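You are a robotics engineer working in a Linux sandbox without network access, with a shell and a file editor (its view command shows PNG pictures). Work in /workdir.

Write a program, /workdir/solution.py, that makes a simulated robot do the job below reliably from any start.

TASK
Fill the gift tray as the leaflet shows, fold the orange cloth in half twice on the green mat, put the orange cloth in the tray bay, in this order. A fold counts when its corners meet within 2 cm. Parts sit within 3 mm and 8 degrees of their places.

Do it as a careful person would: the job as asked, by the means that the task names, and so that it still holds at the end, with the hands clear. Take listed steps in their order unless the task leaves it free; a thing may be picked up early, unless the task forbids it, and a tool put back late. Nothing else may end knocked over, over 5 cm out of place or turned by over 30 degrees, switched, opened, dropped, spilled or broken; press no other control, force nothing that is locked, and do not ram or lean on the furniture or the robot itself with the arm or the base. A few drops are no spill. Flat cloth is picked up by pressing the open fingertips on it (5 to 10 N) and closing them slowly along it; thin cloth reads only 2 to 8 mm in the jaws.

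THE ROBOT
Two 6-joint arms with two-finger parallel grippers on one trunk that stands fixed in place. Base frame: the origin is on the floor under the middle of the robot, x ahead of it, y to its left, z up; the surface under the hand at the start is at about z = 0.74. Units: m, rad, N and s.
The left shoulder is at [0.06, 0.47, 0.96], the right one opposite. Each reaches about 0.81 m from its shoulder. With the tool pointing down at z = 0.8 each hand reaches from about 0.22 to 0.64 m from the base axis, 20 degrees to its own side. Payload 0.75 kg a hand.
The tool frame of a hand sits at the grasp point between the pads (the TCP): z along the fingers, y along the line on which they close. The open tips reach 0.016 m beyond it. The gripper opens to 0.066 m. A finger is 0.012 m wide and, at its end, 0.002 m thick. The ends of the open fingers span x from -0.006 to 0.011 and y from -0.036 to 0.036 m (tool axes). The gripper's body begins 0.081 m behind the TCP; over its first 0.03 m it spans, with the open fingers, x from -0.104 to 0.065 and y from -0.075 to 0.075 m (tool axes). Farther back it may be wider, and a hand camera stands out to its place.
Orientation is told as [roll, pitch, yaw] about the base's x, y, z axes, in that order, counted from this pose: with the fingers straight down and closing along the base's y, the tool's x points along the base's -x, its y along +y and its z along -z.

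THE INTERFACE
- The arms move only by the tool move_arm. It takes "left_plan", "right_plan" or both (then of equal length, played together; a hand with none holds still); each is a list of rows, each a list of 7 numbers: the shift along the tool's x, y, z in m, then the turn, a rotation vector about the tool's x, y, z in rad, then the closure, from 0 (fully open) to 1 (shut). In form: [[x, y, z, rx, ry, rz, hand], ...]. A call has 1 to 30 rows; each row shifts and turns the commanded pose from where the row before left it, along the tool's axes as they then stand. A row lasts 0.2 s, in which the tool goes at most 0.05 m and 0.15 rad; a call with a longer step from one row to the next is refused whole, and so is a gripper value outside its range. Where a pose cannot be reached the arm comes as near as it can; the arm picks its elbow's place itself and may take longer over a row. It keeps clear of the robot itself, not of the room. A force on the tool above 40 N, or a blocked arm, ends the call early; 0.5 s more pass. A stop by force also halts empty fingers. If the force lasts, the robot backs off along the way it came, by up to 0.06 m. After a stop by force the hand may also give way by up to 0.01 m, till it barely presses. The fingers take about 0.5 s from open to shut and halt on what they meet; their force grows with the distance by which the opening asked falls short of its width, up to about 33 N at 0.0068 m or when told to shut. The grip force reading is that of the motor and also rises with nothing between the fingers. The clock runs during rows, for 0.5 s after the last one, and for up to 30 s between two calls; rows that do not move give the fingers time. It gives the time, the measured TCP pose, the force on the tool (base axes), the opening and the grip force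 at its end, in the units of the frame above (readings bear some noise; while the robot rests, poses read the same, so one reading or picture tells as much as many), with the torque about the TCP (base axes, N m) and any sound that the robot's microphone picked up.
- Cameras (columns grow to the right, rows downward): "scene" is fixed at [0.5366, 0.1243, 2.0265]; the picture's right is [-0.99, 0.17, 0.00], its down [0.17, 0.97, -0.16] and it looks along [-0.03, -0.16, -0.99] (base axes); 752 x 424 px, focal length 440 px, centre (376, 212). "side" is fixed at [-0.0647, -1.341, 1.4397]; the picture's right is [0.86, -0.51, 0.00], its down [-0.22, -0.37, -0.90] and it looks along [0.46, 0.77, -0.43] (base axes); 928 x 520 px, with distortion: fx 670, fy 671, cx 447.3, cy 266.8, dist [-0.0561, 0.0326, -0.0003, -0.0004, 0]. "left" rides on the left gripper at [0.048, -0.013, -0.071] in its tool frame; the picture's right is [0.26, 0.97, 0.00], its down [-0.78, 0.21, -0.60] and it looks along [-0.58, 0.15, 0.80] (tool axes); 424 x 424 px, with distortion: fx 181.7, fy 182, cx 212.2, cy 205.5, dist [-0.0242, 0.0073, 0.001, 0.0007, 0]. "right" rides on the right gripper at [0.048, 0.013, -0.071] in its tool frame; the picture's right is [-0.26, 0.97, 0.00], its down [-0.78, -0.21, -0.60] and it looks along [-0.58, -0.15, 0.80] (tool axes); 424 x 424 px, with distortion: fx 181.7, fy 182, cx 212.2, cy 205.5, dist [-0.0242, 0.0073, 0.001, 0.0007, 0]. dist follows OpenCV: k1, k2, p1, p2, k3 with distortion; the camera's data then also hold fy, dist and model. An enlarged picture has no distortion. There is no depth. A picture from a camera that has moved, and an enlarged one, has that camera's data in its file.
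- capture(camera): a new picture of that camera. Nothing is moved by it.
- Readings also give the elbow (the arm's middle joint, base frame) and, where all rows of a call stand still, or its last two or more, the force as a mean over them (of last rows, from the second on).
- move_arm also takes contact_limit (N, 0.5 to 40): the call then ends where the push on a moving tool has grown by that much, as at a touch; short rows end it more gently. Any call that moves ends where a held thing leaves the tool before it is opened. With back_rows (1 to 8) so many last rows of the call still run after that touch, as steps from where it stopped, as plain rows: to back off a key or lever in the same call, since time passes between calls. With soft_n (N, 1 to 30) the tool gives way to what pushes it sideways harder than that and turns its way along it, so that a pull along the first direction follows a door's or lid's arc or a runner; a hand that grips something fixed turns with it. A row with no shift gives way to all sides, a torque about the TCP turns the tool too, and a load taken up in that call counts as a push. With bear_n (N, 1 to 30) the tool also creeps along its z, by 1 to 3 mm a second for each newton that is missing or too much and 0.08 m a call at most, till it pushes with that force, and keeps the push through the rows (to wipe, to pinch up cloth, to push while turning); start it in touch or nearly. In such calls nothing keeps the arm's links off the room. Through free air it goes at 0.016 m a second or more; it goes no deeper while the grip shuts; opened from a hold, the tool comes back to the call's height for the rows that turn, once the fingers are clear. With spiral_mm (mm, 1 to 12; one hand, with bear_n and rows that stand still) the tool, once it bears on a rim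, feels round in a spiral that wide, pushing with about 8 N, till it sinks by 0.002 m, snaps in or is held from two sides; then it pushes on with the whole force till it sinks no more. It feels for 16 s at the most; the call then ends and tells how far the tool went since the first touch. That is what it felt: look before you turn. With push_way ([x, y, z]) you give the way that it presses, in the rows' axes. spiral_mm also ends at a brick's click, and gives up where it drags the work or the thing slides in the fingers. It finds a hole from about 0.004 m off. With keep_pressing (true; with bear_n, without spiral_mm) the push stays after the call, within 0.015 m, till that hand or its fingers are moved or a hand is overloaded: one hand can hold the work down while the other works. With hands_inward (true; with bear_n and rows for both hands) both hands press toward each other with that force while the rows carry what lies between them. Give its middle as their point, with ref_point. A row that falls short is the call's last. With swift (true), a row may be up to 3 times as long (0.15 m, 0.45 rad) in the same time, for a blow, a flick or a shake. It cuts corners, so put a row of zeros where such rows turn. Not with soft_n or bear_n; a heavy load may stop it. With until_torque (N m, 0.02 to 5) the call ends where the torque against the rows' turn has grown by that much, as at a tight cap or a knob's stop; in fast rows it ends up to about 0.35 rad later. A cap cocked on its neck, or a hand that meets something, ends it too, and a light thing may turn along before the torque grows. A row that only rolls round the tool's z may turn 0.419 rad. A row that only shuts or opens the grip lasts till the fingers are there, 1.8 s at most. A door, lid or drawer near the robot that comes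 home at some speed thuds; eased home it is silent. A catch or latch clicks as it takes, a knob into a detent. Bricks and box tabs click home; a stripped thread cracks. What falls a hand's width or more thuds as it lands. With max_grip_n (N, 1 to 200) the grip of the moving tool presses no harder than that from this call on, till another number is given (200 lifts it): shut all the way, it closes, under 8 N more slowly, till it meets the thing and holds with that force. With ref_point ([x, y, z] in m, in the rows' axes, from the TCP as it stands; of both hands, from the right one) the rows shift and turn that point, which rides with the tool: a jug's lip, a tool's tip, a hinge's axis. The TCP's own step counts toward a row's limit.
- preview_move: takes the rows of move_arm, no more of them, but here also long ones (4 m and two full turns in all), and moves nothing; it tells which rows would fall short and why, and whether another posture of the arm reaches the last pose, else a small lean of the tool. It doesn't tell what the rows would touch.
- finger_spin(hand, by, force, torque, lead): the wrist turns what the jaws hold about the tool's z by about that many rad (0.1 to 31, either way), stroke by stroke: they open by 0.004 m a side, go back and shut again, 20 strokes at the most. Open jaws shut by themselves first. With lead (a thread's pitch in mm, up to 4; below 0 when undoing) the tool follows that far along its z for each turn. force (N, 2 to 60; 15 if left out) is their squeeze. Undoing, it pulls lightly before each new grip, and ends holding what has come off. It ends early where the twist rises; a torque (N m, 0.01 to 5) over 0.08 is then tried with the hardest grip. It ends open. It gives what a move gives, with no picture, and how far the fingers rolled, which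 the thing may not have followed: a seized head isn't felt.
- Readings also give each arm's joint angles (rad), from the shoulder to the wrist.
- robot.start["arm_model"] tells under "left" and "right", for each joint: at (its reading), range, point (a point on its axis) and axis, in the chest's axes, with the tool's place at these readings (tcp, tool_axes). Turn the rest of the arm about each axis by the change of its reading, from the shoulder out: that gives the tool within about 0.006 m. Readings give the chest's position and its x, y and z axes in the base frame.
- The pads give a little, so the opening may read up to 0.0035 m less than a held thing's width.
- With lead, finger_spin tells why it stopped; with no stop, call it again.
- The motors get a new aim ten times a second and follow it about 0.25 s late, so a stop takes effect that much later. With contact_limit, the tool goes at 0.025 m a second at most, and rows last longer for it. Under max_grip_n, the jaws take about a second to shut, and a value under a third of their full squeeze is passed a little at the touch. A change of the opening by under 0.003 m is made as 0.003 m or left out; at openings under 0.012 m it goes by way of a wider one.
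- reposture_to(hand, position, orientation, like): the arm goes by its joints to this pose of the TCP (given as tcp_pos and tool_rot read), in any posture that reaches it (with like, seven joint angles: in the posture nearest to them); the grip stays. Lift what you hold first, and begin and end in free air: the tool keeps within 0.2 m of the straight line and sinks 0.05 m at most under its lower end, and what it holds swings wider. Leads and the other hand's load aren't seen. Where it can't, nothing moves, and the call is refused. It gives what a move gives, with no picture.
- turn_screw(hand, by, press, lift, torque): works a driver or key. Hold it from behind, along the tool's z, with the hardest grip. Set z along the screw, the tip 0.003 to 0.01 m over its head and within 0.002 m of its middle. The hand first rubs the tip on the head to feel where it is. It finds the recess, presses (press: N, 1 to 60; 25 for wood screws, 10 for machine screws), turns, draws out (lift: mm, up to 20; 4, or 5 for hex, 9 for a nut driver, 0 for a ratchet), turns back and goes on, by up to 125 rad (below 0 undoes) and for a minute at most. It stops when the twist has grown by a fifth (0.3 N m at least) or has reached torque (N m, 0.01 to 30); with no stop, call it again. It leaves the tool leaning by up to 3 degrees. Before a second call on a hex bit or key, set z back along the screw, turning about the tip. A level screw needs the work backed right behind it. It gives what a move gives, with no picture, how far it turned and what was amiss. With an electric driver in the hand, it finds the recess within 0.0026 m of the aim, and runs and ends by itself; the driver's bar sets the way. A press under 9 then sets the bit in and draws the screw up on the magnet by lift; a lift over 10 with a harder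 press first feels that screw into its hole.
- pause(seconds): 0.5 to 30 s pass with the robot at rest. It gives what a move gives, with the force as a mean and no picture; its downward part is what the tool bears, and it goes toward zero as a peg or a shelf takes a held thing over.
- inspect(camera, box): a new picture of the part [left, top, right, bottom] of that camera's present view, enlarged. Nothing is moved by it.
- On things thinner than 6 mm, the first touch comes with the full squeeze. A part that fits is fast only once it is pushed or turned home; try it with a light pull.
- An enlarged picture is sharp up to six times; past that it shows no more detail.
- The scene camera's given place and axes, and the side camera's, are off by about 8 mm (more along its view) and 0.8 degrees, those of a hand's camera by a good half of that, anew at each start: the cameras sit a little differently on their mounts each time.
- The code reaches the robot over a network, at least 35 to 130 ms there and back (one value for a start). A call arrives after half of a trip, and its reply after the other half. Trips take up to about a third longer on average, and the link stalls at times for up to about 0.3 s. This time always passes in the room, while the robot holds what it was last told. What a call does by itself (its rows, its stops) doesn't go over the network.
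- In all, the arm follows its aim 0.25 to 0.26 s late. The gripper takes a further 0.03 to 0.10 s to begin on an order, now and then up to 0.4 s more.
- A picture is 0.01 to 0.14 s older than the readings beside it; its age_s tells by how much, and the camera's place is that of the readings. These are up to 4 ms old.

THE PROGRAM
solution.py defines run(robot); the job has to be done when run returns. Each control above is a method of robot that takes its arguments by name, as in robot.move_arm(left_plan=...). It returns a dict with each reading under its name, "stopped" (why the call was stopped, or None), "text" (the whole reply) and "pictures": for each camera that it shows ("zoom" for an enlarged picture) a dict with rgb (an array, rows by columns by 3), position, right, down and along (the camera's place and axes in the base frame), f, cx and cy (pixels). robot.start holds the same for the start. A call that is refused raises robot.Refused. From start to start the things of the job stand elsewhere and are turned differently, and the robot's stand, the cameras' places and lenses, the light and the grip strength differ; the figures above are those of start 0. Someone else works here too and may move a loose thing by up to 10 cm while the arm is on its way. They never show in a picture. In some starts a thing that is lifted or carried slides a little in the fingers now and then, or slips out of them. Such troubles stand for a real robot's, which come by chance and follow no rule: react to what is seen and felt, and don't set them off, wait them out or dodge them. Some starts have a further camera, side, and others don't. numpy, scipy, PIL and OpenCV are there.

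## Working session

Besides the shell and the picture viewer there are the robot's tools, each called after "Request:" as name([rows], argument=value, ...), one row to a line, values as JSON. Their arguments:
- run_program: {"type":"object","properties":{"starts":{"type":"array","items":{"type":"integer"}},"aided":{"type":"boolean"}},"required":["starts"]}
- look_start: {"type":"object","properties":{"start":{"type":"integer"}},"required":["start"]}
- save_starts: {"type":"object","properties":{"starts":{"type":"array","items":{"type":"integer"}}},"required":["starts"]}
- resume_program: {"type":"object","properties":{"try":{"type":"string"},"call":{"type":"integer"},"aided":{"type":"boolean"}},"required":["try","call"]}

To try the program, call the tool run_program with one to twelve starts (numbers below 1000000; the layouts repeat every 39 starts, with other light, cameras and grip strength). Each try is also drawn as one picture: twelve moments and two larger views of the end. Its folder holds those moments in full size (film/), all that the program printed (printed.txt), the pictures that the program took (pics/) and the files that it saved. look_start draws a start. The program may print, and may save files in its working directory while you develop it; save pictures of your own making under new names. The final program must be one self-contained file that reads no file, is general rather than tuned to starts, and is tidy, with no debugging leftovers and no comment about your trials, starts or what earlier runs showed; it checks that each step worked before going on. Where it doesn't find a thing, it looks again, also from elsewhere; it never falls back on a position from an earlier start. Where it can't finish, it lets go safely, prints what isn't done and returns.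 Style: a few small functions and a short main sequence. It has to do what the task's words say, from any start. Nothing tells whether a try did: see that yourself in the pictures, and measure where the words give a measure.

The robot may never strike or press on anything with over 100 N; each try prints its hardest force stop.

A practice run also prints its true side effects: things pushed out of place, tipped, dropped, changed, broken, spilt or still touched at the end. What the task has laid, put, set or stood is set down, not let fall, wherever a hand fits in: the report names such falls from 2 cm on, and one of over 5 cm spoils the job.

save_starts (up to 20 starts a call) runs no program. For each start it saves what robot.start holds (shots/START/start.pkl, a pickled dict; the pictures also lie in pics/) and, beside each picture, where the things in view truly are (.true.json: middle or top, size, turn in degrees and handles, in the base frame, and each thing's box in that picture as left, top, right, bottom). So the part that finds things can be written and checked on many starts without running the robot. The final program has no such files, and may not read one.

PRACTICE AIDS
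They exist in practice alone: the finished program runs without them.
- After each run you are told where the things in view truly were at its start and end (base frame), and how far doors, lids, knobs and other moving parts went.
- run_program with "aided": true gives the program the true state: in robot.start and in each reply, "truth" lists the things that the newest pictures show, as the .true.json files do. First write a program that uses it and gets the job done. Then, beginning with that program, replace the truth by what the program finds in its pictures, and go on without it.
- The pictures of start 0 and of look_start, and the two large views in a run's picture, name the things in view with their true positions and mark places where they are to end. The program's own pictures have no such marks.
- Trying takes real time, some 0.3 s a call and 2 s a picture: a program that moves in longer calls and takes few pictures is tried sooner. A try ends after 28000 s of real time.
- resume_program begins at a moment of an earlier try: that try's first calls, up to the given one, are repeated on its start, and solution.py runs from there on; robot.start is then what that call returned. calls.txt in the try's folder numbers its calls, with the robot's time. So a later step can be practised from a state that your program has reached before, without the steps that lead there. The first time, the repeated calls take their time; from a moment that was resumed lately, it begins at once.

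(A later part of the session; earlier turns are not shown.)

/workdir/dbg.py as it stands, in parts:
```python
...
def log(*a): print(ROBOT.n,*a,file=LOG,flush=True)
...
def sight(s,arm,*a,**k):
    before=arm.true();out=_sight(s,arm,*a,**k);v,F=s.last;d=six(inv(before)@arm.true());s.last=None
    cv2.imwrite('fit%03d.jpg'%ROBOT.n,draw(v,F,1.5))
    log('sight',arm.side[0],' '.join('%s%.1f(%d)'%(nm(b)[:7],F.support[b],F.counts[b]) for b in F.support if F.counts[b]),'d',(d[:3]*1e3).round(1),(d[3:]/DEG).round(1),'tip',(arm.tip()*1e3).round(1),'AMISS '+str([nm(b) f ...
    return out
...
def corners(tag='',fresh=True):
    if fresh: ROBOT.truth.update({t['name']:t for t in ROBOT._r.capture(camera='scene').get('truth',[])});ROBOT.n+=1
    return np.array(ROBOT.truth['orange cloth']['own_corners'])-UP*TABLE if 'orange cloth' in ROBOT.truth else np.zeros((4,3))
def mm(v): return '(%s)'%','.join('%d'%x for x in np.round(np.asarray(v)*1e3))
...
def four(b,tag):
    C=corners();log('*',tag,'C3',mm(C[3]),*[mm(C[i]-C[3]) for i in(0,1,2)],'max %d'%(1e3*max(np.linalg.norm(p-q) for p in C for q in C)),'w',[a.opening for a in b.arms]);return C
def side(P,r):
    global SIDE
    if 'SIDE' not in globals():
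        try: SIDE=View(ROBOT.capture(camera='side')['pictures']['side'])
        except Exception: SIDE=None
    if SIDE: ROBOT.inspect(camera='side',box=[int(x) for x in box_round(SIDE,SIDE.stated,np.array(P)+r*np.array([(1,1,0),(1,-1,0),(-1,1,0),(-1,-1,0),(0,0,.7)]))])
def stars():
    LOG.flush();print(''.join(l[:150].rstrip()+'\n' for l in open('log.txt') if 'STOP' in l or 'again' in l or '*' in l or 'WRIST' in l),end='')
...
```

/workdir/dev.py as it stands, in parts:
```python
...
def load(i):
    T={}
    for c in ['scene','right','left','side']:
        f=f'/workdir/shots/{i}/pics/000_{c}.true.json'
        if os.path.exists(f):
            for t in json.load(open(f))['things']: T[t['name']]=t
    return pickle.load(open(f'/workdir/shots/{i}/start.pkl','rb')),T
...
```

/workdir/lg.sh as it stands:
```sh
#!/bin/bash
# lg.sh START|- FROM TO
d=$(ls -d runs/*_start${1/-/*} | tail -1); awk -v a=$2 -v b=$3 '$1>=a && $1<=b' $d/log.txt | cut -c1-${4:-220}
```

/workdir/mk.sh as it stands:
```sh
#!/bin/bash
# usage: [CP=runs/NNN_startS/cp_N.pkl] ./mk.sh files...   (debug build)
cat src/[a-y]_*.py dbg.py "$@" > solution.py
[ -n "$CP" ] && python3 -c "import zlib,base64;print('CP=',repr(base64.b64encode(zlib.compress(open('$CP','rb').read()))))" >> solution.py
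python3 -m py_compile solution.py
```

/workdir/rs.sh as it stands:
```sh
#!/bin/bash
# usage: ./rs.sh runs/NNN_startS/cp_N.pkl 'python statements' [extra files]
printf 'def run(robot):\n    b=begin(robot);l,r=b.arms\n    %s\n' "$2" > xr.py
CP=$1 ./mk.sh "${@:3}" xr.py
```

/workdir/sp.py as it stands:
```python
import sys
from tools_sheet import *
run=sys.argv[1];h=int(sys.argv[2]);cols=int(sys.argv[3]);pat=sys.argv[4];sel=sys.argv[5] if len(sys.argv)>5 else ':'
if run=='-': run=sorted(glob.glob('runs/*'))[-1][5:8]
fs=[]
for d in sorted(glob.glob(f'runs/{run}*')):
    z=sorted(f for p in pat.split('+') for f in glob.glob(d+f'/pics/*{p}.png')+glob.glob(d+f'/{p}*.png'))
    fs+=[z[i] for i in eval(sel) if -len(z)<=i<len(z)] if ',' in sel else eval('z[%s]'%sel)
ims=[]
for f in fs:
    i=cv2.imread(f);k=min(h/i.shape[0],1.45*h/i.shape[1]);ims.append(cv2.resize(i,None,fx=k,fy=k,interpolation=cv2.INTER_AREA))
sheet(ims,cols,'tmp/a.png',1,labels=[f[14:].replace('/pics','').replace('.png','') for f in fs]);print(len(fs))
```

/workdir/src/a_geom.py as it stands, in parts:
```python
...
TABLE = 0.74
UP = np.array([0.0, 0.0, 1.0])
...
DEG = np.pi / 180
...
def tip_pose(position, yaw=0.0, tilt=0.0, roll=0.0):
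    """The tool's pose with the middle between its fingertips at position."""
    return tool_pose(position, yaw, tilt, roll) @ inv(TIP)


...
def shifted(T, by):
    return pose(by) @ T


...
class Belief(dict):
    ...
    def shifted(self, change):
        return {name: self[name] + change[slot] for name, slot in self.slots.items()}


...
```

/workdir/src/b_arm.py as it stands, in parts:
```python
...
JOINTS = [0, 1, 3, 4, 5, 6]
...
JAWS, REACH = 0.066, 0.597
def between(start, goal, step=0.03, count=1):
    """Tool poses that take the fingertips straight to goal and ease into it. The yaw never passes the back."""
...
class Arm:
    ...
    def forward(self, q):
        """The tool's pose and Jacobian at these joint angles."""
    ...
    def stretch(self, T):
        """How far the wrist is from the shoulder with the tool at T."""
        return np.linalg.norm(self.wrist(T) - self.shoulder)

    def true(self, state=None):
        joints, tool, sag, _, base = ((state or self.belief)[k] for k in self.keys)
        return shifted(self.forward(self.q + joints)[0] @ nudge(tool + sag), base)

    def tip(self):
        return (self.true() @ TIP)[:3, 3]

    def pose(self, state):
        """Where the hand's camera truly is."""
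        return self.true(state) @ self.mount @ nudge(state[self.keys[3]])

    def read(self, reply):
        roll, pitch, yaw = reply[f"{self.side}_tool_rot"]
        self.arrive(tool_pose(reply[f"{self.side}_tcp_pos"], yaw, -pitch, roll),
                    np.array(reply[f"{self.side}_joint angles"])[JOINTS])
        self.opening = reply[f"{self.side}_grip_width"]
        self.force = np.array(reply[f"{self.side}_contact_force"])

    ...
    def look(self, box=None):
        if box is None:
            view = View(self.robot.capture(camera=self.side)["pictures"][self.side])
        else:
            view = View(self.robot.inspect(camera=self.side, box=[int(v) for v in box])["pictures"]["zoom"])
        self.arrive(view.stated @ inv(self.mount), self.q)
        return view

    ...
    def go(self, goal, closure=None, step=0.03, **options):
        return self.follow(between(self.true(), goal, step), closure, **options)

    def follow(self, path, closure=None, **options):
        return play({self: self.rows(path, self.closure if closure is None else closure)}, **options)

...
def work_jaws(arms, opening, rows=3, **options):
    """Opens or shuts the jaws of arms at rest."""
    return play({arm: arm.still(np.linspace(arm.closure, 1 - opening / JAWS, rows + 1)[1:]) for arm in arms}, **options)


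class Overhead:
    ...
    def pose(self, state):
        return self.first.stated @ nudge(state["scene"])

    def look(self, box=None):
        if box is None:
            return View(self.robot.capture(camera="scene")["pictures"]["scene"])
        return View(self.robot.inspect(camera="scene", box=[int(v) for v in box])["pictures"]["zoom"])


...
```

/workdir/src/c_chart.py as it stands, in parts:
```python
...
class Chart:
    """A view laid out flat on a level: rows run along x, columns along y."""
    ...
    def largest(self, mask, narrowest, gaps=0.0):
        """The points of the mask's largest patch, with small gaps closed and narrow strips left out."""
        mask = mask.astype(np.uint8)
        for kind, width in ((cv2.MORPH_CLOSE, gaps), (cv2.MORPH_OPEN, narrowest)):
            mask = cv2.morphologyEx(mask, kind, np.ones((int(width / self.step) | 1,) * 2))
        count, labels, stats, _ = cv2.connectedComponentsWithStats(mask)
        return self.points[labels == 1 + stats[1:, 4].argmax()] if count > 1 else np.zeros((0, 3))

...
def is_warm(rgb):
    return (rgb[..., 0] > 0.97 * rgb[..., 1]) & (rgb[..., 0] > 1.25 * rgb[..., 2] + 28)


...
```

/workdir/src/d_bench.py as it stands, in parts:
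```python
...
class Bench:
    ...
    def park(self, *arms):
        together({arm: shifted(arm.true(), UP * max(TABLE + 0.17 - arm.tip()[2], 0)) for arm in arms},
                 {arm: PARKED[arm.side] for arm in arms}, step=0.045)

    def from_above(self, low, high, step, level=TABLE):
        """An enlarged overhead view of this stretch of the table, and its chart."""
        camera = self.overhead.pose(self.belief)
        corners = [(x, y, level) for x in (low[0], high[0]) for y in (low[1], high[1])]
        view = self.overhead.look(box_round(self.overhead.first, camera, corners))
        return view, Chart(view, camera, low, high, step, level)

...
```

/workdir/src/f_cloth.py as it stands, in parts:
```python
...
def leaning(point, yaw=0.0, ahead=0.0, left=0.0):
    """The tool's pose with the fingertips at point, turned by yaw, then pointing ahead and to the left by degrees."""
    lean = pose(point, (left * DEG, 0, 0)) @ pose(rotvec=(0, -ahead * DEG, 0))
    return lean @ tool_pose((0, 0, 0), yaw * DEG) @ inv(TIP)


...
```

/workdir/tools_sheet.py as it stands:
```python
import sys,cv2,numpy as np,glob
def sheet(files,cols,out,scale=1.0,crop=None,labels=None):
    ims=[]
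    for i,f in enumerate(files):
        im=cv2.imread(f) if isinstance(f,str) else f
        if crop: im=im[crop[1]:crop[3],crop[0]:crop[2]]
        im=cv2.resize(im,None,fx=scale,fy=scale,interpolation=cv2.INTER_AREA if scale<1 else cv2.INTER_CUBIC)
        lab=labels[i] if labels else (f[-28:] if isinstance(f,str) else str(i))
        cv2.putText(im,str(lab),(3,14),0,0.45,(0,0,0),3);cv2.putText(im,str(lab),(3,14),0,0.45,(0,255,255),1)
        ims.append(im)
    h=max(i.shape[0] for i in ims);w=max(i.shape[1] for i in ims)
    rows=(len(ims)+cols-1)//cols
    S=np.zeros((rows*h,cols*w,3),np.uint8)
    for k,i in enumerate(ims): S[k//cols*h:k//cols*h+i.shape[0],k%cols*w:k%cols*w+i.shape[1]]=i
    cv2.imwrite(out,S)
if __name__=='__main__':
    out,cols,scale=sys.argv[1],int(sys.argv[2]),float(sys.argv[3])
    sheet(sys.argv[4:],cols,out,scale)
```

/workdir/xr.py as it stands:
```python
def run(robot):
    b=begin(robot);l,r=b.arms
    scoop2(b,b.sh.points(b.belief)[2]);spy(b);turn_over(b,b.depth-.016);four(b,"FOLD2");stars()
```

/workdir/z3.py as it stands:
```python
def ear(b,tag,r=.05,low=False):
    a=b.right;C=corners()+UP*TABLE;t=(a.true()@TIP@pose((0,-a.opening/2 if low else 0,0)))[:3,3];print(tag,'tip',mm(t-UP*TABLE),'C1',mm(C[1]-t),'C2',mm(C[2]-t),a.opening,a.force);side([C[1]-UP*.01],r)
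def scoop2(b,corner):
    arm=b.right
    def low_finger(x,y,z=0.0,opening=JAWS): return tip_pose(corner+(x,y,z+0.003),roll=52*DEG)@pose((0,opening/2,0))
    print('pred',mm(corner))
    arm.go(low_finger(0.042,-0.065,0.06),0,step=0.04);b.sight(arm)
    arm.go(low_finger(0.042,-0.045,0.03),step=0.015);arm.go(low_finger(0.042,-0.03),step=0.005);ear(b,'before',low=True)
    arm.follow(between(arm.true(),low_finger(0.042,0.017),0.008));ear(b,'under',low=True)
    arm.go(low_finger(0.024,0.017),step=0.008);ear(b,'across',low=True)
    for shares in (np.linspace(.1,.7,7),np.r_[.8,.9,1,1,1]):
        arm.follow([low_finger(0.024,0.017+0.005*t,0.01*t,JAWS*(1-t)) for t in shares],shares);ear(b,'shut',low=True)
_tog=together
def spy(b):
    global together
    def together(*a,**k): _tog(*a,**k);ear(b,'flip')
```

View /workdir/tmp/a.png

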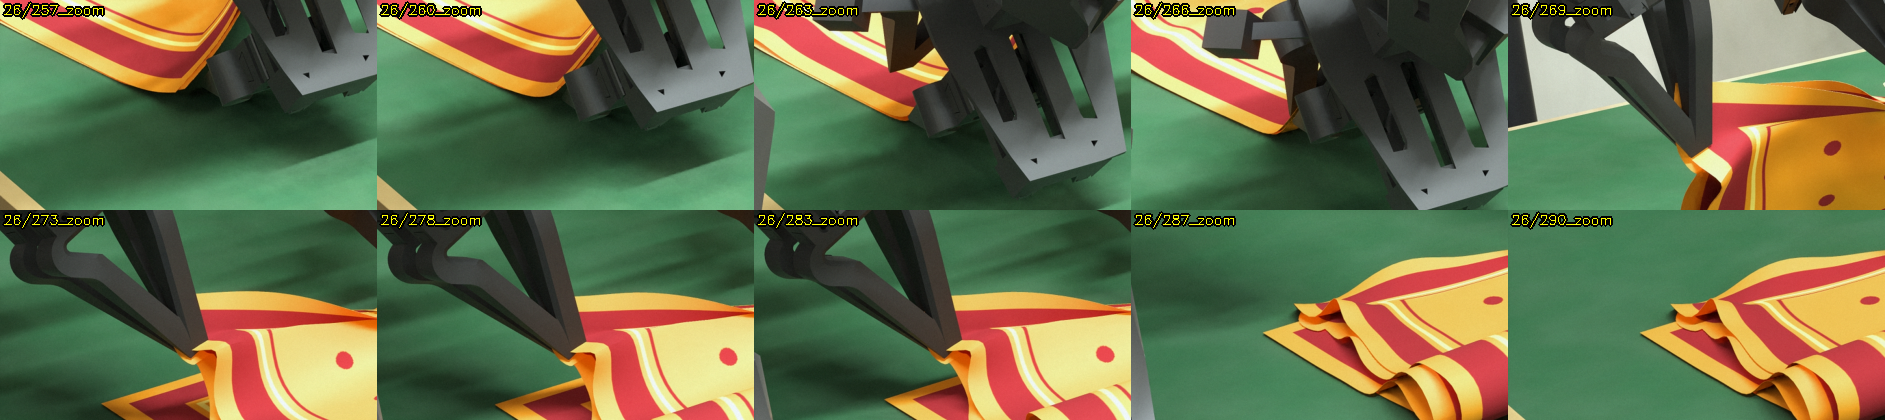

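```bash
cd /workdir; cat > z4.py <<'EOF'
def outmost(bench, guess, way):
    """The cloth's corner that points this way, as the right hand's camera shows it on the level of guess, or None."""
    arm = bench.right
    chart = Chart(arm.look(), arm.pose(bench.belief), guess - 0.07, guess + 0.07, 0.001, guess[2])
    points = chart.largest(is_warm(chart.rgb), 0.003)
    if len(points) > 300:
        corner = points[np.argmax(points @ way)]
        if chart.seen[np.linalg.norm(chart.points - corner, axis=-1) < 0.005].all():
            return corner
def scoop3(b,corner,dx=.014,deep=.02,h=.005):
    arm=b.right;corner=corner+(.008,0,.008)
    def low_finger(x,y,z,opening=JAWS): return tip_pose((corner[0]+x,corner[1]+y,TABLE+z),roll=52*DEG)@pose((0,opening/2,0))
    R=[]
    for k,(x,y,z) in enumerate(((0,-.06,.06),(.055,-.04,.035))):
        arm.go(low_finger(x,y,z),0,step=(.04,.015)[k]);b.sight(arm)
        p=outmost(b,corner,(-1,-1,0));e=arm.pose(b.belief)[:3,3];R.append((p,(e-p)/(e-p)[2]))
    (p,u),(q,v)=R;dz=(q-p)@(u-v)/((u-v)@(u-v)+.04);C=corners()+UP*TABLE
    print('pred',mm(corner-C[1]),'p',mm(p-C[1]),'q',mm(q-C[1]),'tri',mm((p+q+dz*(u+v))/2-C[1]),'C2',mm(C[2]-C[1]),'z',mm(C[1:3,2]-TABLE))
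    corner=(p+q+dz*(u+v))/2
    arm.go(low_finger(0.035,-0.025,h),step=0.005);ear(b,'before',.1,low=True)
    arm.follow(between(arm.true(),low_finger(0.035,deep,h),0.008));ear(b,'under',.1,low=True)
    arm.go(low_finger(dx,deep,h),step=0.008);ear(b,'across',.1,low=True)
    shares=np.r_[np.linspace(.1,1,10),1,1]
    arm.follow([low_finger(dx,deep+0.005*t,h+0.008*t,JAWS*(1-t)) for t in shares],shares);ear(b,'shut',.1)
def flip(b,span,dx=.012,short=.026):
    left,right=b.arms
    def hands(x,y,height,side,ahead=30,rise=0.0,yaw=0,left_side=-42):
        return {right:leaning((x,y,TABLE+height),0,ahead,side),left:leaning((x+np.sqrt(span**2-rise**2),y,TABLE+height+rise),yaw,0,left_side)}
    x,y=0.42-span+dx-.024,right.tip()[1];span+=.024-dx;corner=np.array([0.31,0.052,TABLE+.002])
    together(hands(x,y-0.015,0.065,28,-3,0.04,65,-35),hands(x,(y-0.135)/2,0.12,8,8,0.02,30),hands(x,-0.135,0.155,-2,22,0,0,-45),step=0.012)
    b.robot.pause(seconds=2)
    together(*[hands(corner[0]+dx,corner[1]-s,height,side) for s,height,side in((0.16,0.115,-5),(0.11,0.07,-15),(0.06,0.04,-20))],step=0.012)
    for s,height,side in((short+.015,0.03,-17),(short,0.022,-14)):
        seen=outmost(b,corner,(-1,1,0));corner=corner if seen is None else seen
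        C=corners();print('seen',seen is not None and mm((seen-C[3])[:2]),end=' ')
        together(hands(corner[0]+dx,corner[1]-s,height,side),step=0.012)
    ear(b,'laid',.1);t=right.tip()
    work_jaws(b.arms,0.02,3)
    together({arm:shifted(arm.true(),UP*0.05) for arm in b.arms},step=0.01);b.park(*b.arms);C=four(b,'FOLD2');print('fell',mm((C[1]-t)[:2]),mm((C[2]-t)[:2]));side([C[3]+(.07,-.07,TABLE)],.09);stars()
EOF
./rs.sh runs/081_start1/cp_203.pkl 'scoop3(b,b.sh.points(b.belief)[2]);flip(b,b.depth-.016)' z3.py z4.py
```

```text
(no output)
```

Request:
resume_program(try="081_start1", call=203, aided=true)

```text
start 1: the program crashed; ended at 351 s after 35 calls; force stops 0; side effects: none; picture: runs/090_start1/film.png
truly, at the start (base frame, m): incense stand middle [0.493, -0.096, 0.757], turned 58.0 degrees; blue powder jar middle [0.398, -0.11, 0.765], turned -89.0 degrees; brass bell middle [0.353, -0.034, 0.779], turned 152.0 degrees; green powder jar middle [0.579, -0.018, 0.765], turned -121.0 degrees; brass candlestick middle [0.477, -0.012, 0.763], turned -71.0 degrees; white candle middle [0.261, -0.127, 0.765], turned -165.0 degrees; stubby incense stick middle [0.26, -0.024, 0.758], turned -95.0 degrees; orange cloth middle [0.484, 0.206, 0.742], its own corners [[0.321, 0.377, 0.74], [0.307, 0.048, 0.74], [0.647, 0.033, 0.74], [0.661, 0.363, 0.74]], 100% lying open; green mat top [0.547, 0.02, 0.74], turned -90.0 degrees; tray bay top [0.365, -0.285, 0.745], turned -90.0 degrees; red-lined gift tray middle [0.396, -0.285, 0.752], turned -90.0 degrees
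truly, at the end (base frame, m): incense stand middle [0.511, -0.191, 0.769], turned 57.0 degrees; blue powder jar middle [0.511, -0.232, 0.777], turned -80.0 degrees; brass bell middle [0.513, -0.283, 0.791], turned 151.0 degrees; green powder jar middle [0.511, -0.331, 0.777], turned 148.0 degrees; brass candlestick middle [0.512, -0.377, 0.775], turned -56.0 degrees; white candle middle [0.513, -0.377, 0.807], turned -166.0 degrees; stubby incense stick middle [0.512, -0.191, 0.792], turned -96.0 degrees; orange cloth middle [0.376, 0.0, 0.747], its own corners [[0.285, 0.057, 0.741], [0.321, 0.068, 0.74], [0.312, 0.072, 0.741], [0.287, 0.053, 0.74]], 21% lying open; green mat top [0.547, 0.02, 0.74], turned -90.0 degrees; tray bay top [0.365, -0.285, 0.745], turned -90.0 degrees; gold parcel middle [0.337, -0.675, 0.757], turned -85.0 degrees; wick packet middle [0.447, -0.675, 0.755], turned -93.0 degrees; teal box lid flap middle [0.412, -0.783, 0.741], turned to 0.0 degrees (shut 90.0, open 0.0); teal box left lid wing middle [0.276, -0.896, 0.741], turned to 0.0 degrees (shut 90.0, open 0.0); teal box lid middle [0.412, -0.899, 0.741], turned to 0.0 degrees (shut 90.0, open 0.0)
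truly, parts that move: teal box lid flap turns from 90 (shut) to 0 (open) degrees: 0 at the start, 0 to 0 on the way, 0 at the end; teal box left lid wing turns from 90 (shut) to 0 (open) degrees: 0 at the start, 0 to 0 on the way, 0 at the end; teal box lid turns from 90 (shut) to 0 (open) degrees: 0 at the start, 0 to 0 on the way, 0 at the end
pred (-18,-4,-7) p (1,-6,-7) q (0,-6,-7) tri (0,-7,-5) C2 (-7,-11,-1) z (15,14)
before tip (381,-69,4) C1 (-36,31,11) C2 (-43,20,10) 0.0661 [-3.8 -5.   4.3]
under tip (379,-26,3) C1 (-34,-13,12) C2 (-41,-23,11) 0.0661 [-5.6 -5.3  4.2]
across tip (365,-27,3) C1 (-20,-12,13) C2 (-27,-22,12) 0.0661 [ 6.6  4.6 -5.8]
shut tip (355,-16,16) C1 (-14,-20,15) C2 (-21,-26,20) 0.0017 [1.6 1.5 1.9]
seen False seen (8,3) laid tip (312,28,22) C1 (-16,4,13) C2 (-27,2,7) 0.0017 [  3.  -12.9   2.9]
fell (9,40) (0,44)
Traceback (most recent call last):
  File "solution.py", line 1450, in run
    scoop3(b,b.sh.points(b.belief)[2]);flip(b,b.depth-.016)
                                       ~~~~^^^^^^^^^^^^^^^^
  File "solution.py", line 1447, in flip
    together({arm:shifted(arm.true(),UP*0.05) for arm in b.arms},step=0.01);b.park(*b.arms);C=four(b,'FOLD2');print('fell',mm((C[1]-t)[:2]),mm((C[2]-t)[:2]));side([C[3]+(.07,-.07,TABLE)],.09);stars()
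                                                                                                                                                              ~~~~^^^^^^^^^^^^^^^^^^^^^^^^^^^^^
TypeError: 'int' object is not callable
```

```bash
cd /workdir; python3 sp.py - 300 4 zoom+right -10:
```

```text
10
```

View /workdir/tmp/a.png

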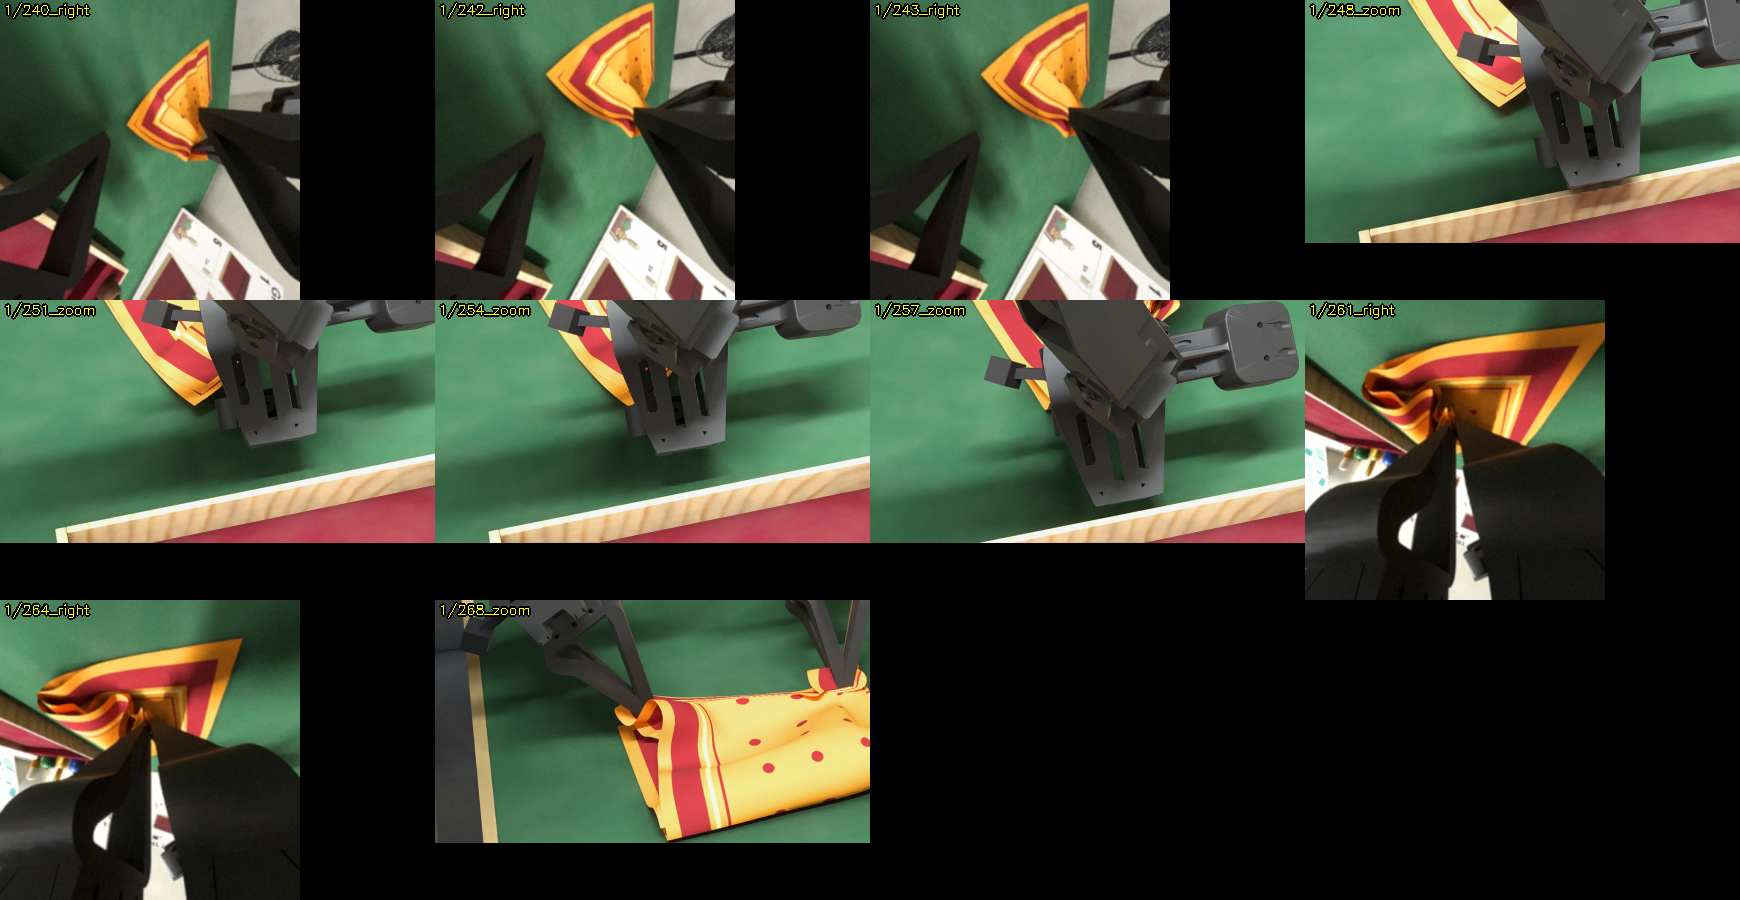

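```bash
cd /workdir; cat >> z4.py <<'EOF'
def flip(b,span,dx=.012,short=.026,low=.012,sweep=.03,pitch=30):
    left,right=b.arms
    def hands(x,y,height,sd,ahead=pitch,rise=0.0,yaw=0,left_side=-42):
        return {right:leaning((x,y,TABLE+height),0,ahead,sd),left:leaning((x+np.sqrt(span**2-rise**2),y,TABLE+height+rise),yaw,0,left_side)}
    x,y=0.42-span+dx-.024,right.tip()[1];span+=.024-dx;corner=np.array([0.31,0.052,TABLE+.002])
    together(hands(x,y-0.015,0.065,28,-3,0.04,65,-35),hands(x,(y-0.135)/2,0.12,8,8,0.02,30),hands(x,-0.135,0.155,-2,22,0,0,-45),step=0.012)
    b.robot.pause(seconds=2)
    together(*[hands(corner[0]+dx,corner[1]-s,height,sd) for s,height,sd in((0.16,0.115,-5),(0.11,0.07,-15),(0.06,0.04,-20))],step=0.012)
    for s,height,sd in((short+.015,0.03,-17),(short,0.022,-14)):
        seen=outmost(b,corner,(-1,1,0));corner=corner if seen is None else seen
        C=corners();print('seen',seen is not None and mm((seen-C[3])[:2]),end=' ')
        together(hands(corner[0]+dx,corner[1]-s,height,sd),step=0.012)
    ear(b,'laid',.08);work_jaws([left],0.02,3);left.go(shifted(left.true(),UP*.05),step=.01);b.park(left)
    at=np.r_[corner[:2]+(dx,-short+.005),TABLE+low];right.go(leaning(at,0,0,-4),step=.008);ear(b,'untwisted',.08);t=right.tip()
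    work_jaws([right],0.02,3);ear(b,'open',.08)
    right.go(leaning(at+(0,sweep,0),0,0,3),step=.008);ear(b,'swept',.08)
    right.go(shifted(right.true(),UP*.05),step=.01);b.park(right);C=four(b,'FOLD2');print('fell',mm((C[1]-t)[:2]),mm((C[2]-t)[:2]));side([C[3]+(.07,-.07,TABLE)],.09);b.from_above((.24,-.17),(.52,.14),.01);stars()
EOF
./rs.sh runs/081_start1/cp_203.pkl 'scoop3(b,b.sh.points(b.belief)[2]);flip(b,b.depth-.016)' z3.py z4.py
```

```text
(no output)
```

Request:
resume_program(try="081_start1", call=203, aided=true)

```text
start 1: the program ran to its end; ended at 363 s after 48 calls; force stops 0; side effects: none; picture: runs/091_start1/film.png
truly, at the start (base frame, m): incense stand middle [0.493, -0.096, 0.757], turned 58.0 degrees; blue powder jar middle [0.398, -0.11, 0.765], turned -89.0 degrees; brass bell middle [0.353, -0.034, 0.779], turned 152.0 degrees; green powder jar middle [0.579, -0.018, 0.765], turned -121.0 degrees; brass candlestick middle [0.477, -0.012, 0.763], turned -71.0 degrees; white candle middle [0.261, -0.127, 0.765], turned -165.0 degrees; stubby incense stick middle [0.26, -0.024, 0.758], turned -95.0 degrees; orange cloth middle [0.484, 0.206, 0.742], its own corners [[0.321, 0.377, 0.74], [0.307, 0.048, 0.74], [0.647, 0.033, 0.74], [0.661, 0.363, 0.74]], 100% lying open; green mat top [0.547, 0.02, 0.74], turned -90.0 degrees; tray bay top [0.365, -0.285, 0.745], turned -90.0 degrees; red-lined gift tray middle [0.396, -0.285, 0.752], turned -90.0 degrees
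truly, at the end (base frame, m): incense stand middle [0.511, -0.191, 0.769], turned 57.0 degrees; blue powder jar middle [0.511, -0.232, 0.777], turned -80.0 degrees; brass bell middle [0.513, -0.283, 0.791], turned 151.0 degrees; green powder jar middle [0.511, -0.331, 0.777], turned 148.0 degrees; brass candlestick middle [0.512, -0.377, 0.775], turned -56.0 degrees; white candle middle [0.513, -0.377, 0.807], turned -166.0 degrees; stubby incense stick middle [0.512, -0.191, 0.792], turned -96.0 degrees; orange cloth middle [0.356, 0.02, 0.748], its own corners [[0.289, 0.074, 0.741], [0.271, 0.072, 0.751], [0.257, 0.066, 0.75], [0.289, 0.072, 0.74]], 22% lying open; green mat top [0.547, 0.02, 0.74], turned -90.0 degrees; tray bay top [0.365, -0.285, 0.745], turned -90.0 degrees; gold parcel middle [0.337, -0.675, 0.757], turned -85.0 degrees; wick packet middle [0.447, -0.675, 0.755], turned -93.0 degrees; teal box lid flap middle [0.412, -0.783, 0.741], turned to 0.0 degrees (shut 90.0, open 0.0); teal box left lid wing middle [0.276, -0.896, 0.741], turned to 0.0 degrees (shut 90.0, open 0.0); teal box lid middle [0.412, -0.899, 0.741], turned to 0.0 degrees (shut 90.0, open 0.0)
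truly, parts that move: teal box lid flap turns from 90 (shut) to 0 (open) degrees: 0 at the start, 0 to 0 on the way, 0 at the end; teal box left lid wing turns from 90 (shut) to 0 (open) degrees: 0 at the start, 0 to 0 on the way, 0 at the end; teal box lid turns from 90 (shut) to 0 (open) degrees: 0 at the start, 0 to 0 on the way, 0 at the end
pred (-18,-4,-7) p (1,-6,-7) q (0,-6,-7) tri (0,-7,-5) C2 (-7,-11,-1) z (15,14)
before tip (380,-70,4) C1 (-35,32,11) C2 (-42,21,10) 0.0661 [-5.1 -4.7  4.1]
under tip (380,-27,4) C1 (-35,-11,11) C2 (-42,-22,10) 0.0661 [-5.8 -5.2  3.3]
across tip (366,-27,2) C1 (-21,-12,13) C2 (-28,-22,13) 0.0658 [ 8.   4.3 -5. ]
shut tip (354,-16,16) C1 (-13,-20,16) C2 (-20,-28,18) 0.0017 [1.  2.5 3.1]
seen False seen (8,-1) laid tip (316,39,23) C1 (-16,4,13) C2 (-25,2,6) 0.0017 [  2.3 -15.5   3.4]
untwisted tip (289,60,12) C1 (-9,2,16) C2 (-21,1,14) 0.0017 [ -6.8 -16.1   1.4]
open tip (287,61,11) C1 (-15,9,5) C2 (-29,5,2) 0.0202 [ 2.2  5.1 -0.6]
swept tip (312,78,12) C1 (-41,-6,-1) C2 (-55,-12,-3) 0.0202 [ -6.4 -14.3   3.8]
fell (-18,12) (-32,6)
247 WRIST right 88 0.618 [-44.  70.   2.  94. 126.  89.]
249 * FOLD2 C3 (289,72,0) (0,2,1) (-18,0,11) (-32,-6,10) max 34 w [0.0199, 0.0202]
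```

```bash
cd /workdir; python3 sp.py - 340 3 zoom -6:
```

```text
6
```

View /workdir/tmp/a.png

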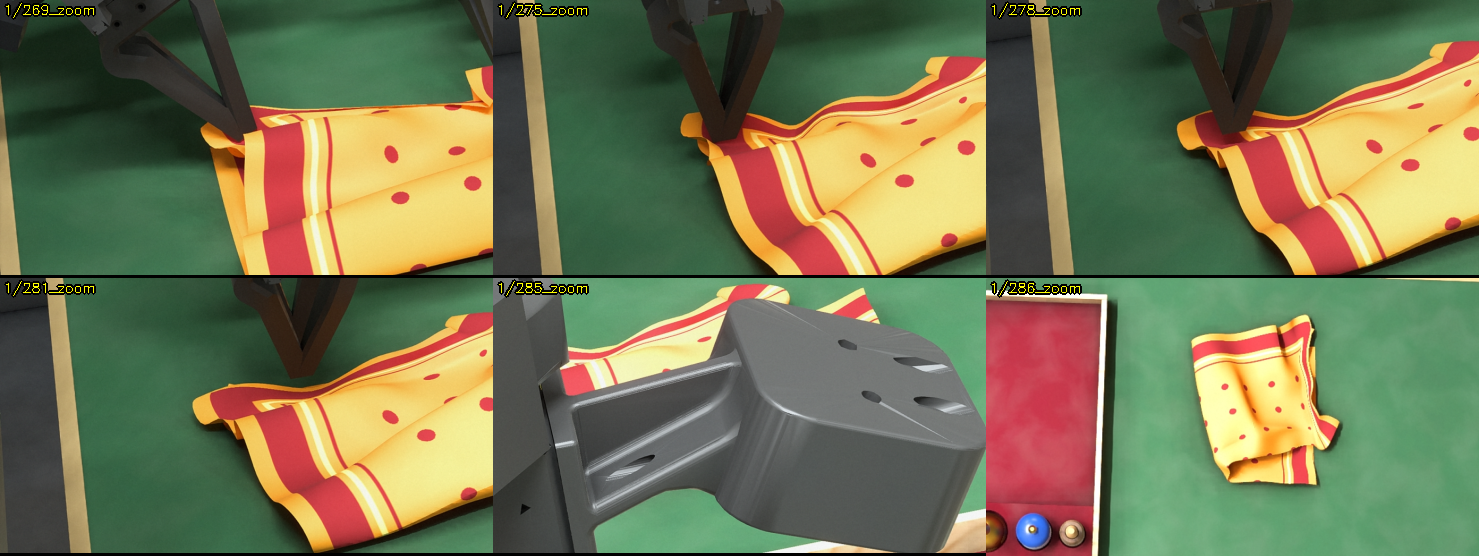

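```bash
cd /workdir; cat > z5.py <<'EOF'
_play=play
def play(plans,**o):
    out=_play(plans,**o)
    for a in plans:
        t=a.reply['text'];extra=[l for l in t.split('\n') if 'short' in l or 'reach' in l or 'clear' in l]
        log('ARM',a.side[0],'tip',mm(a.tip()),'str %.3f'%a.stretch(a.forward(a.q)[0]),'aim %.3f'%a.stretch(a.forward(a.aim)[0]),'q',np.round(a.q/DEG),'real',np.round(np.array(a.reply[a.side+'_joint angles'])[JOINTS]/DEG),'bias',((a.aim-a.q-a.slack)/DEG).round(1),str(extra)[:200])
    return out
EOF
./rs.sh runs/081_start1/cp_203.pkl 'scoop3(b,b.sh.points(b.belief)[2]);flip(b,b.depth-.016)' z3.py z4.py z5.py; python3 - <<'EOF'
from dev import *
s,T=load(1);print(np.round(np.degrees(s['arm_model']['right']['range'])).tolist())
EOF
```

```text
[[-175.0, 175.0], [-104.0, 70.0], [0.0, 0.0], [2.0, 178.0], [-175.0, 175.0], [-105.0, 126.0], [-175.0, 175.0]]
```

Request:
resume_program(try="081_start1", call=203, aided=true)

```text
start 1: the program ran to its end; ended at 364 s after 48 calls; force stops 0; side effects: none; picture: runs/092_start1/film.png
truly, at the start (base frame, m): incense stand middle [0.493, -0.096, 0.757], turned 58.0 degrees; blue powder jar middle [0.398, -0.11, 0.765], turned -89.0 degrees; brass bell middle [0.353, -0.034, 0.779], turned 152.0 degrees; green powder jar middle [0.579, -0.018, 0.765], turned -121.0 degrees; brass candlestick middle [0.477, -0.012, 0.763], turned -71.0 degrees; white candle middle [0.261, -0.127, 0.765], turned -165.0 degrees; stubby incense stick middle [0.26, -0.024, 0.758], turned -95.0 degrees; orange cloth middle [0.484, 0.206, 0.742], its own corners [[0.321, 0.377, 0.74], [0.307, 0.048, 0.74], [0.647, 0.033, 0.74], [0.661, 0.363, 0.74]], 100% lying open; green mat top [0.547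, 0.02, 0.74], turned -90.0 degrees; tray bay top [0.365, -0.285, 0.745], turned -90.0 degrees; red-lined gift tray middle [0.396, -0.285, 0.752], turned -90.0 degrees
truly, at the end (base frame, m): incense stand middle [0.511, -0.191, 0.769], turned 57.0 degrees; blue powder jar middle [0.511, -0.232, 0.777], turned -80.0 degrees; brass bell middle [0.513, -0.283, 0.791], turned 151.0 degrees; green powder jar middle [0.511, -0.331, 0.777], turned 148.0 degrees; brass candlestick middle [0.512, -0.377, 0.775], turned -56.0 degrees; white candle middle [0.513, -0.377, 0.807], turned -166.0 degrees; stubby incense stick middle [0.512, -0.191, 0.792], turned -96.0 degrees; orange cloth middle [0.353, 0.016, 0.746], its own corners [[0.283, 0.072, 0.741], [0.266, 0.073, 0.745], [0.255, 0.064, 0.748], [0.285, 0.067, 0.74]], 22% lying open; green mat top [0.547, 0.02, 0.74], turned -90.0 degrees; tray bay top [0.365, -0.285, 0.745], turned -90.0 degrees; gold parcel middle [0.337, -0.675, 0.757], turned -85.0 degrees; wick packet middle [0.447, -0.675, 0.755], turned -93.0 degrees; teal box lid flap middle [0.412, -0.783, 0.741], turned to 0.0 degrees (shut 90.0, open 0.0); teal box left lid wing middle [0.276, -0.896, 0.741], turned to 0.0 degrees (shut 90.0, open 0.0); teal box lid middle [0.412, -0.899, 0.741], turned to 0.0 degrees (shut 90.0, open 0.0)
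truly, parts that move: teal box lid flap turns from 90 (shut) to 0 (open) degrees: 0 at the start, 0 to 0 on the way, 0 at the end; teal box left lid wing turns from 90 (shut) to 0 (open) degrees: 0 at the start, 0 to 0 on the way, 0 at the end; teal box lid turns from 90 (shut) to 0 (open) degrees: 0 at the start, 0 to 0 on the way, 0 at the end
pred (-18,-4,-7) p (1,-6,-7) q (0,-6,-7) tri (0,-7,-5) C2 (-7,-11,-1) z (15,14)
before tip (381,-69,4) C1 (-36,31,11) C2 (-43,20,10) 0.0661 [-5.1 -4.7  4.1]
under tip (379,-27,4) C1 (-34,-11,11) C2 (-41,-22,11) 0.0661 [-5.7 -5.2  3.3]
across tip (365,-28,2) C1 (-20,-11,13) C2 (-27,-21,13) 0.0658 [ 7.7  5.1 -6.1]
shut tip (354,-16,17) C1 (-13,-20,15) C2 (-20,-28,18) 0.0017 [1.1 2.7 2.8]
seen False seen (8,1) laid tip (314,36,22) C1 (-16,5,14) C2 (-27,3,7) 0.0017 [  2.7 -15.2   3.4]
untwisted tip (285,58,13) C1 (-9,1,16) C2 (-22,0,16) 0.0017 [ -7.1 -16.5   1.5]
open tip (283,58,11) C1 (-17,9,7) C2 (-28,-4,6) 0.0202 [ 2.1  5.5 -0.2]
swept tip (310,75,13) C1 (-44,-3,-6) C2 (-55,-12,-4) 0.0202 [ -6.3 -14.    3.8]
fell (-19,15) (-30,6)
247 WRIST right 86 0.615 [-44.  70.   2.  94. 126.  89.]
249 * FOLD2 C3 (285,67,0) (-2,5,1) (-19,6,5) (-30,-3,8) max 31 w [0.0199, 0.0202]
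```

```bash
cd /workdir; ./lg.sh 1 205 260 330 | grep ARM
```

```text
207 ARM r tip (381,-65,800) str 0.403 aim 0.407 q [ 35.  35. 108.  89.  42. -39.] real [ 35.  35. 108.  89.  42. -39.] bias [-0.1 -0.2 -0.6  0.6  0.3 -0.5] []
211 ARM r tip (381,-49,770) str 0.412 aim 0.415 q [ 37.  40. 106.  96.  41. -44.] real [ 37.  40. 106.  96.  41. -44.] bias [-0.1 -0.6 -0.4 -0.1  0.4 -0.1] []
215 ARM r tip (379,-6,770) str 0.438 aim 0.443 q [ 41.  43.  99.  94.  38. -38.] real [ 41.  43.  99.  94.  38. -38.] bias [-0.1 -0.6 -0.8 -0.4  0.4  0.7] []
218 ARM r tip (365,-7,768) str 0.426 aim 0.425 q [ 43.  42. 102.  99.  37. -41.] real [ 43.  42. 102.  99.  37. -41.] bias [ 0.6 -1.2 -0.3 -0.4  0.2  0.9] []
221 ARM r tip (354,-16,757) str 0.417 aim 0.416 q [ 42.  43. 104. 102.  38. -46.] real [ 42.  43. 104. 102.  38. -46.] bias [-0.  -0.8 -0.2  0.4 -0.  -0.5] []
224 ARM r tip (298,-137,895) str 0.397 aim 0.396 q [ 64.  10. 109. -23.  57.  78.] real [ 64.  10. 109. -23.  57.  78.] bias [ 0.3 -0.8 -0.2  0.7 -0.  -0.7] []
224 ARM l tip (406,-142,901) str 0.584 aim 0.586 q [51. 55. 42. 39. 53. 40.] real [51. 55. 42. 39. 53. 40.] bias [-1.3 -0.8 -0.8  0.2  0.2 -0.2] []
226 ARM r tip (331,-15,778) str 0.545 aim 0.547 q [ 72.  53.  63. -33.  78.  79.] real [ 72.  53.  63. -32.  78.  79.] bias [ 1.6 -0.8 -0.6  0.4  0.1 -0.4] []
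226 ARM l tip (440,-11,774) str 0.511 aim 0.514 q [40. 50. 76. 59. 40.  4.] real [40. 50. 76. 59. 40.  4.] bias [-1.9 -1.2 -1.2 -0.5  0.7  0.6] []
229 ARM r tip (328,9,771) str 0.555 aim 0.557 q [ 72.  56.  59. -32.  76.  80.] real [ 72.  56.  58. -32.  76.  80.] bias [ 2.2 -0.8 -0.5  0.7  0.2 -0.2] []
229 ARM l tip (443,9,769) str 0.501 aim 0.503 q [38. 49. 80. 62. 40. -1.] real [38. 49. 80. 62. 40. -1.] bias [-2.2 -1.4 -1.1 -0.7  0.2  1. ] []
232 ARM r tip (314,36,762) str 0.570 aim 0.572 q [ 74.  61.  51. -31.  78.  81.] real [ 74.  61.  51. -31.  78.  81.] bias [ 2.7 -0.7 -0.7  0.7  0.1 -0.2] []
232 ARM l tip (432,37,762) str 0.476 aim 0.476 q [ 36.  46.  88.  67.  39. -10.] real [ 36.  46.  88.  67.  39. -10.] bias [-2.4 -1.7 -0.4  0.  -0.3  0.4] []
235 ARM l tip (455,54,766) str 0.475 aim 0.476 q [ 33.  45.  88.  68.  38. -10.] real [ 33.  45.  88.  68.  38. -10.] bias [ 0.1 -1.2 -0.6 -0.5  0.7  0.9] []
236 ARM l tip (452,55,815) str 0.474 aim 0.477 q [33. 39. 88. 61. 41. -1.] real [33. 39. 88. 61. 41. -1.] bias [ 0.1 -1.1 -0.9 -0.   0.3  0.4] []
237 ARM l tip (246,451,985) str 0.304 aim 0.309 q [  4. -32. 131.   5.  82. -22.] real [  4. -32. 131.   5.  81. -22.] bias [-0.1  0.4 -1.5 -0.2  1.  -0.1] []
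238 ARM r tip (285,58,753) str 0.585 aim 0.586 q [67. 63. 41.  1. 81. 65.] real [67. 63. 41.  1. 81. 65.] bias [-0.  -0.9 -0.2  0.6 -0.1 -0.5] []
241 ARM r tip (283,58,751) str 0.586 aim 0.586 q [67. 63. 41.  1. 81. 64.] real [67. 63. 41.  1. 81. 64.] bias [-0.  -1.3  0.2  0.1 -0.4 -0.2] []
244 ARM r tip (310,75,753) str 0.587 aim 0.588 q [64. 64. 40.  4. 75. 63.] real [64. 64. 40.  4. 75. 63.] bias [-0.  -1.  -0.2  0.3  0.   0.1] []
247 ARM r tip (308,74,794) str 0.591 aim 0.591 q [64. 61. 36.  4. 82. 64.] real [64. 61. 36.  4. 82. 64.] bias [ 0.  -2.3  0.7 -0.1 -0.6 -0.2] []
248 ARM r tip (229,-619,985) str 0.331 aim 0.336 q [-41. -24. 125.   2.  80. -42.] real [-41. -24. 125.   2.  80. -42.] bias [ 1.   0.  -0.7 -0.2 -0.3  1.2] []
```

```bash
cd /workdir; ls runs/092_start1/film; grep -n "move_arm" runs/092_start1/calls.txt | tail -18 | cut -c1-40 | tr '\n' ';'
```

```text
00_310s.png
01_319s.png
02_321s.png
03_324s.png
04_328s.png
05_339s.png
06_341s.png
07_342s.png
08_352s.png
09_356s.png
10_364s.png
11_364s.png
204:204 315.8 s move_arm;207:207 317.9 s move_arm;211:211 320.6 s move_arm;215:215 322.8 s move_arm;218:218 324.2 s move_arm;221:221 327.5 s move_arm;224:224 332.5 s move_arm;226:226 339.2 s move_arm;229:229 340.7 s move_arm;232:232 342.3 s move_arm;235:235 344.0 s move_arm;236:236 345.8 s move_arm;237:237 350.0 s move_arm;238:238 351.6 s move_arm;241:241 354.3 s move_arm;244:244 356.0 s move_arm;247:247 358.2 s move_arm;248:248 363.5 s move_arm;
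```

```bash
cd /workdir; python3 - <<'EOF'
from tools_sheet import *
ims=[cv2.imread(f'runs/092_start1/film/{n}.png') for n in ('03_324s','05_339s')];print(ims[0].shape)
sheet(ims,2,'tmp/a.png',1)
EOF
```

```text
(400, 640, 3)
```

View /workdir/tmp/a.png

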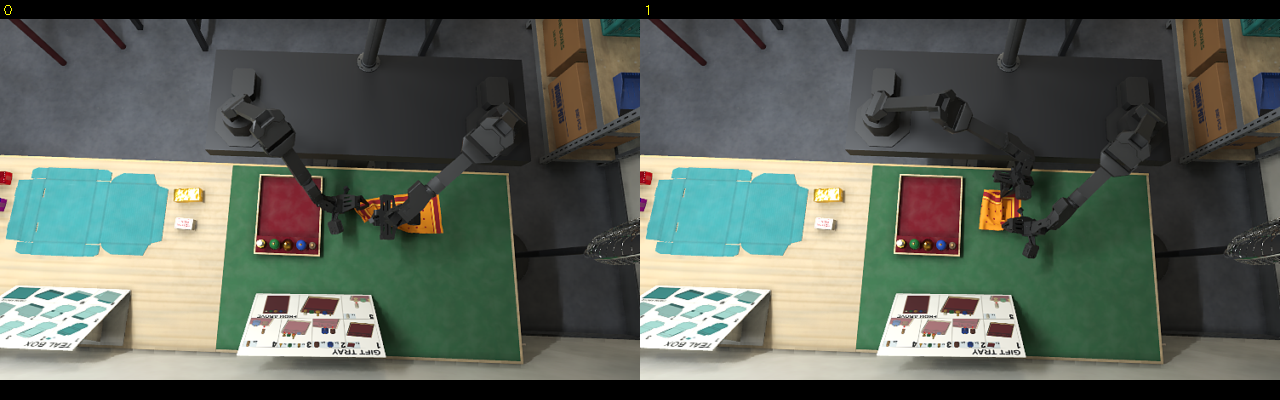

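```bash
cd /workdir; python3 - <<'EOF'
s=open('z4.py').read()
s=s.replace("    x,y=0.42-span+dx-.024,right.tip()[1];span+=.024-dx;corner","    span=np.linalg.norm(left.tip()-right.tip());print('span',span);x,y=right.tip()[:2];corner")
s=s.replace("together(hands(x,y-0.015,0.065,28,-3,0.04,65,-35),hands(x,(y-0.135)/2,0.12,8,8,0.02,30),hands(x,-0.135,0.155,-2,22,0,0,-45),step=0.012)\n    b.robot.pause(seconds=2)\n    together(*[hands(corner[0]+dx,corner[1]-s,height,sd) for s,height,sd in((0.16,0.115,-5),(0.11,0.07,-15),(0.06,0.04,-20))],step=0.012)\n    for s,height,sd",
"together(hands((x+.31)/2,y-0.015,0.065,28,-3,0.04,65,-35),hands(.31,(y-0.135)/2,0.12,8,8,0.02,30),hands(.31,-0.135,0.155,-2,22,0,0,-45),step=0.012)\n    b.robot.pause(seconds=2)\n    together(*[hands(corner[0]+dx,corner[1]-s,height,sd) for s,height,sd in((0.16,0.115,-5),(0.11,0.07,-15),(0.06,0.04,-20))],step=0.012)\n    for s,height,sd")
s=s.replace("ear(b,'laid',.08)","ear(b,'laid',.2)")
open('z4.py','w').write(s)
EOF
./rs.sh runs/081_start1/cp_203.pkl 'scoop3(b,b.sh.points(b.belief)[2]);flip(b,b.depth-.016)' z3.py z4.py z5.py
```

```text
(no output)
```

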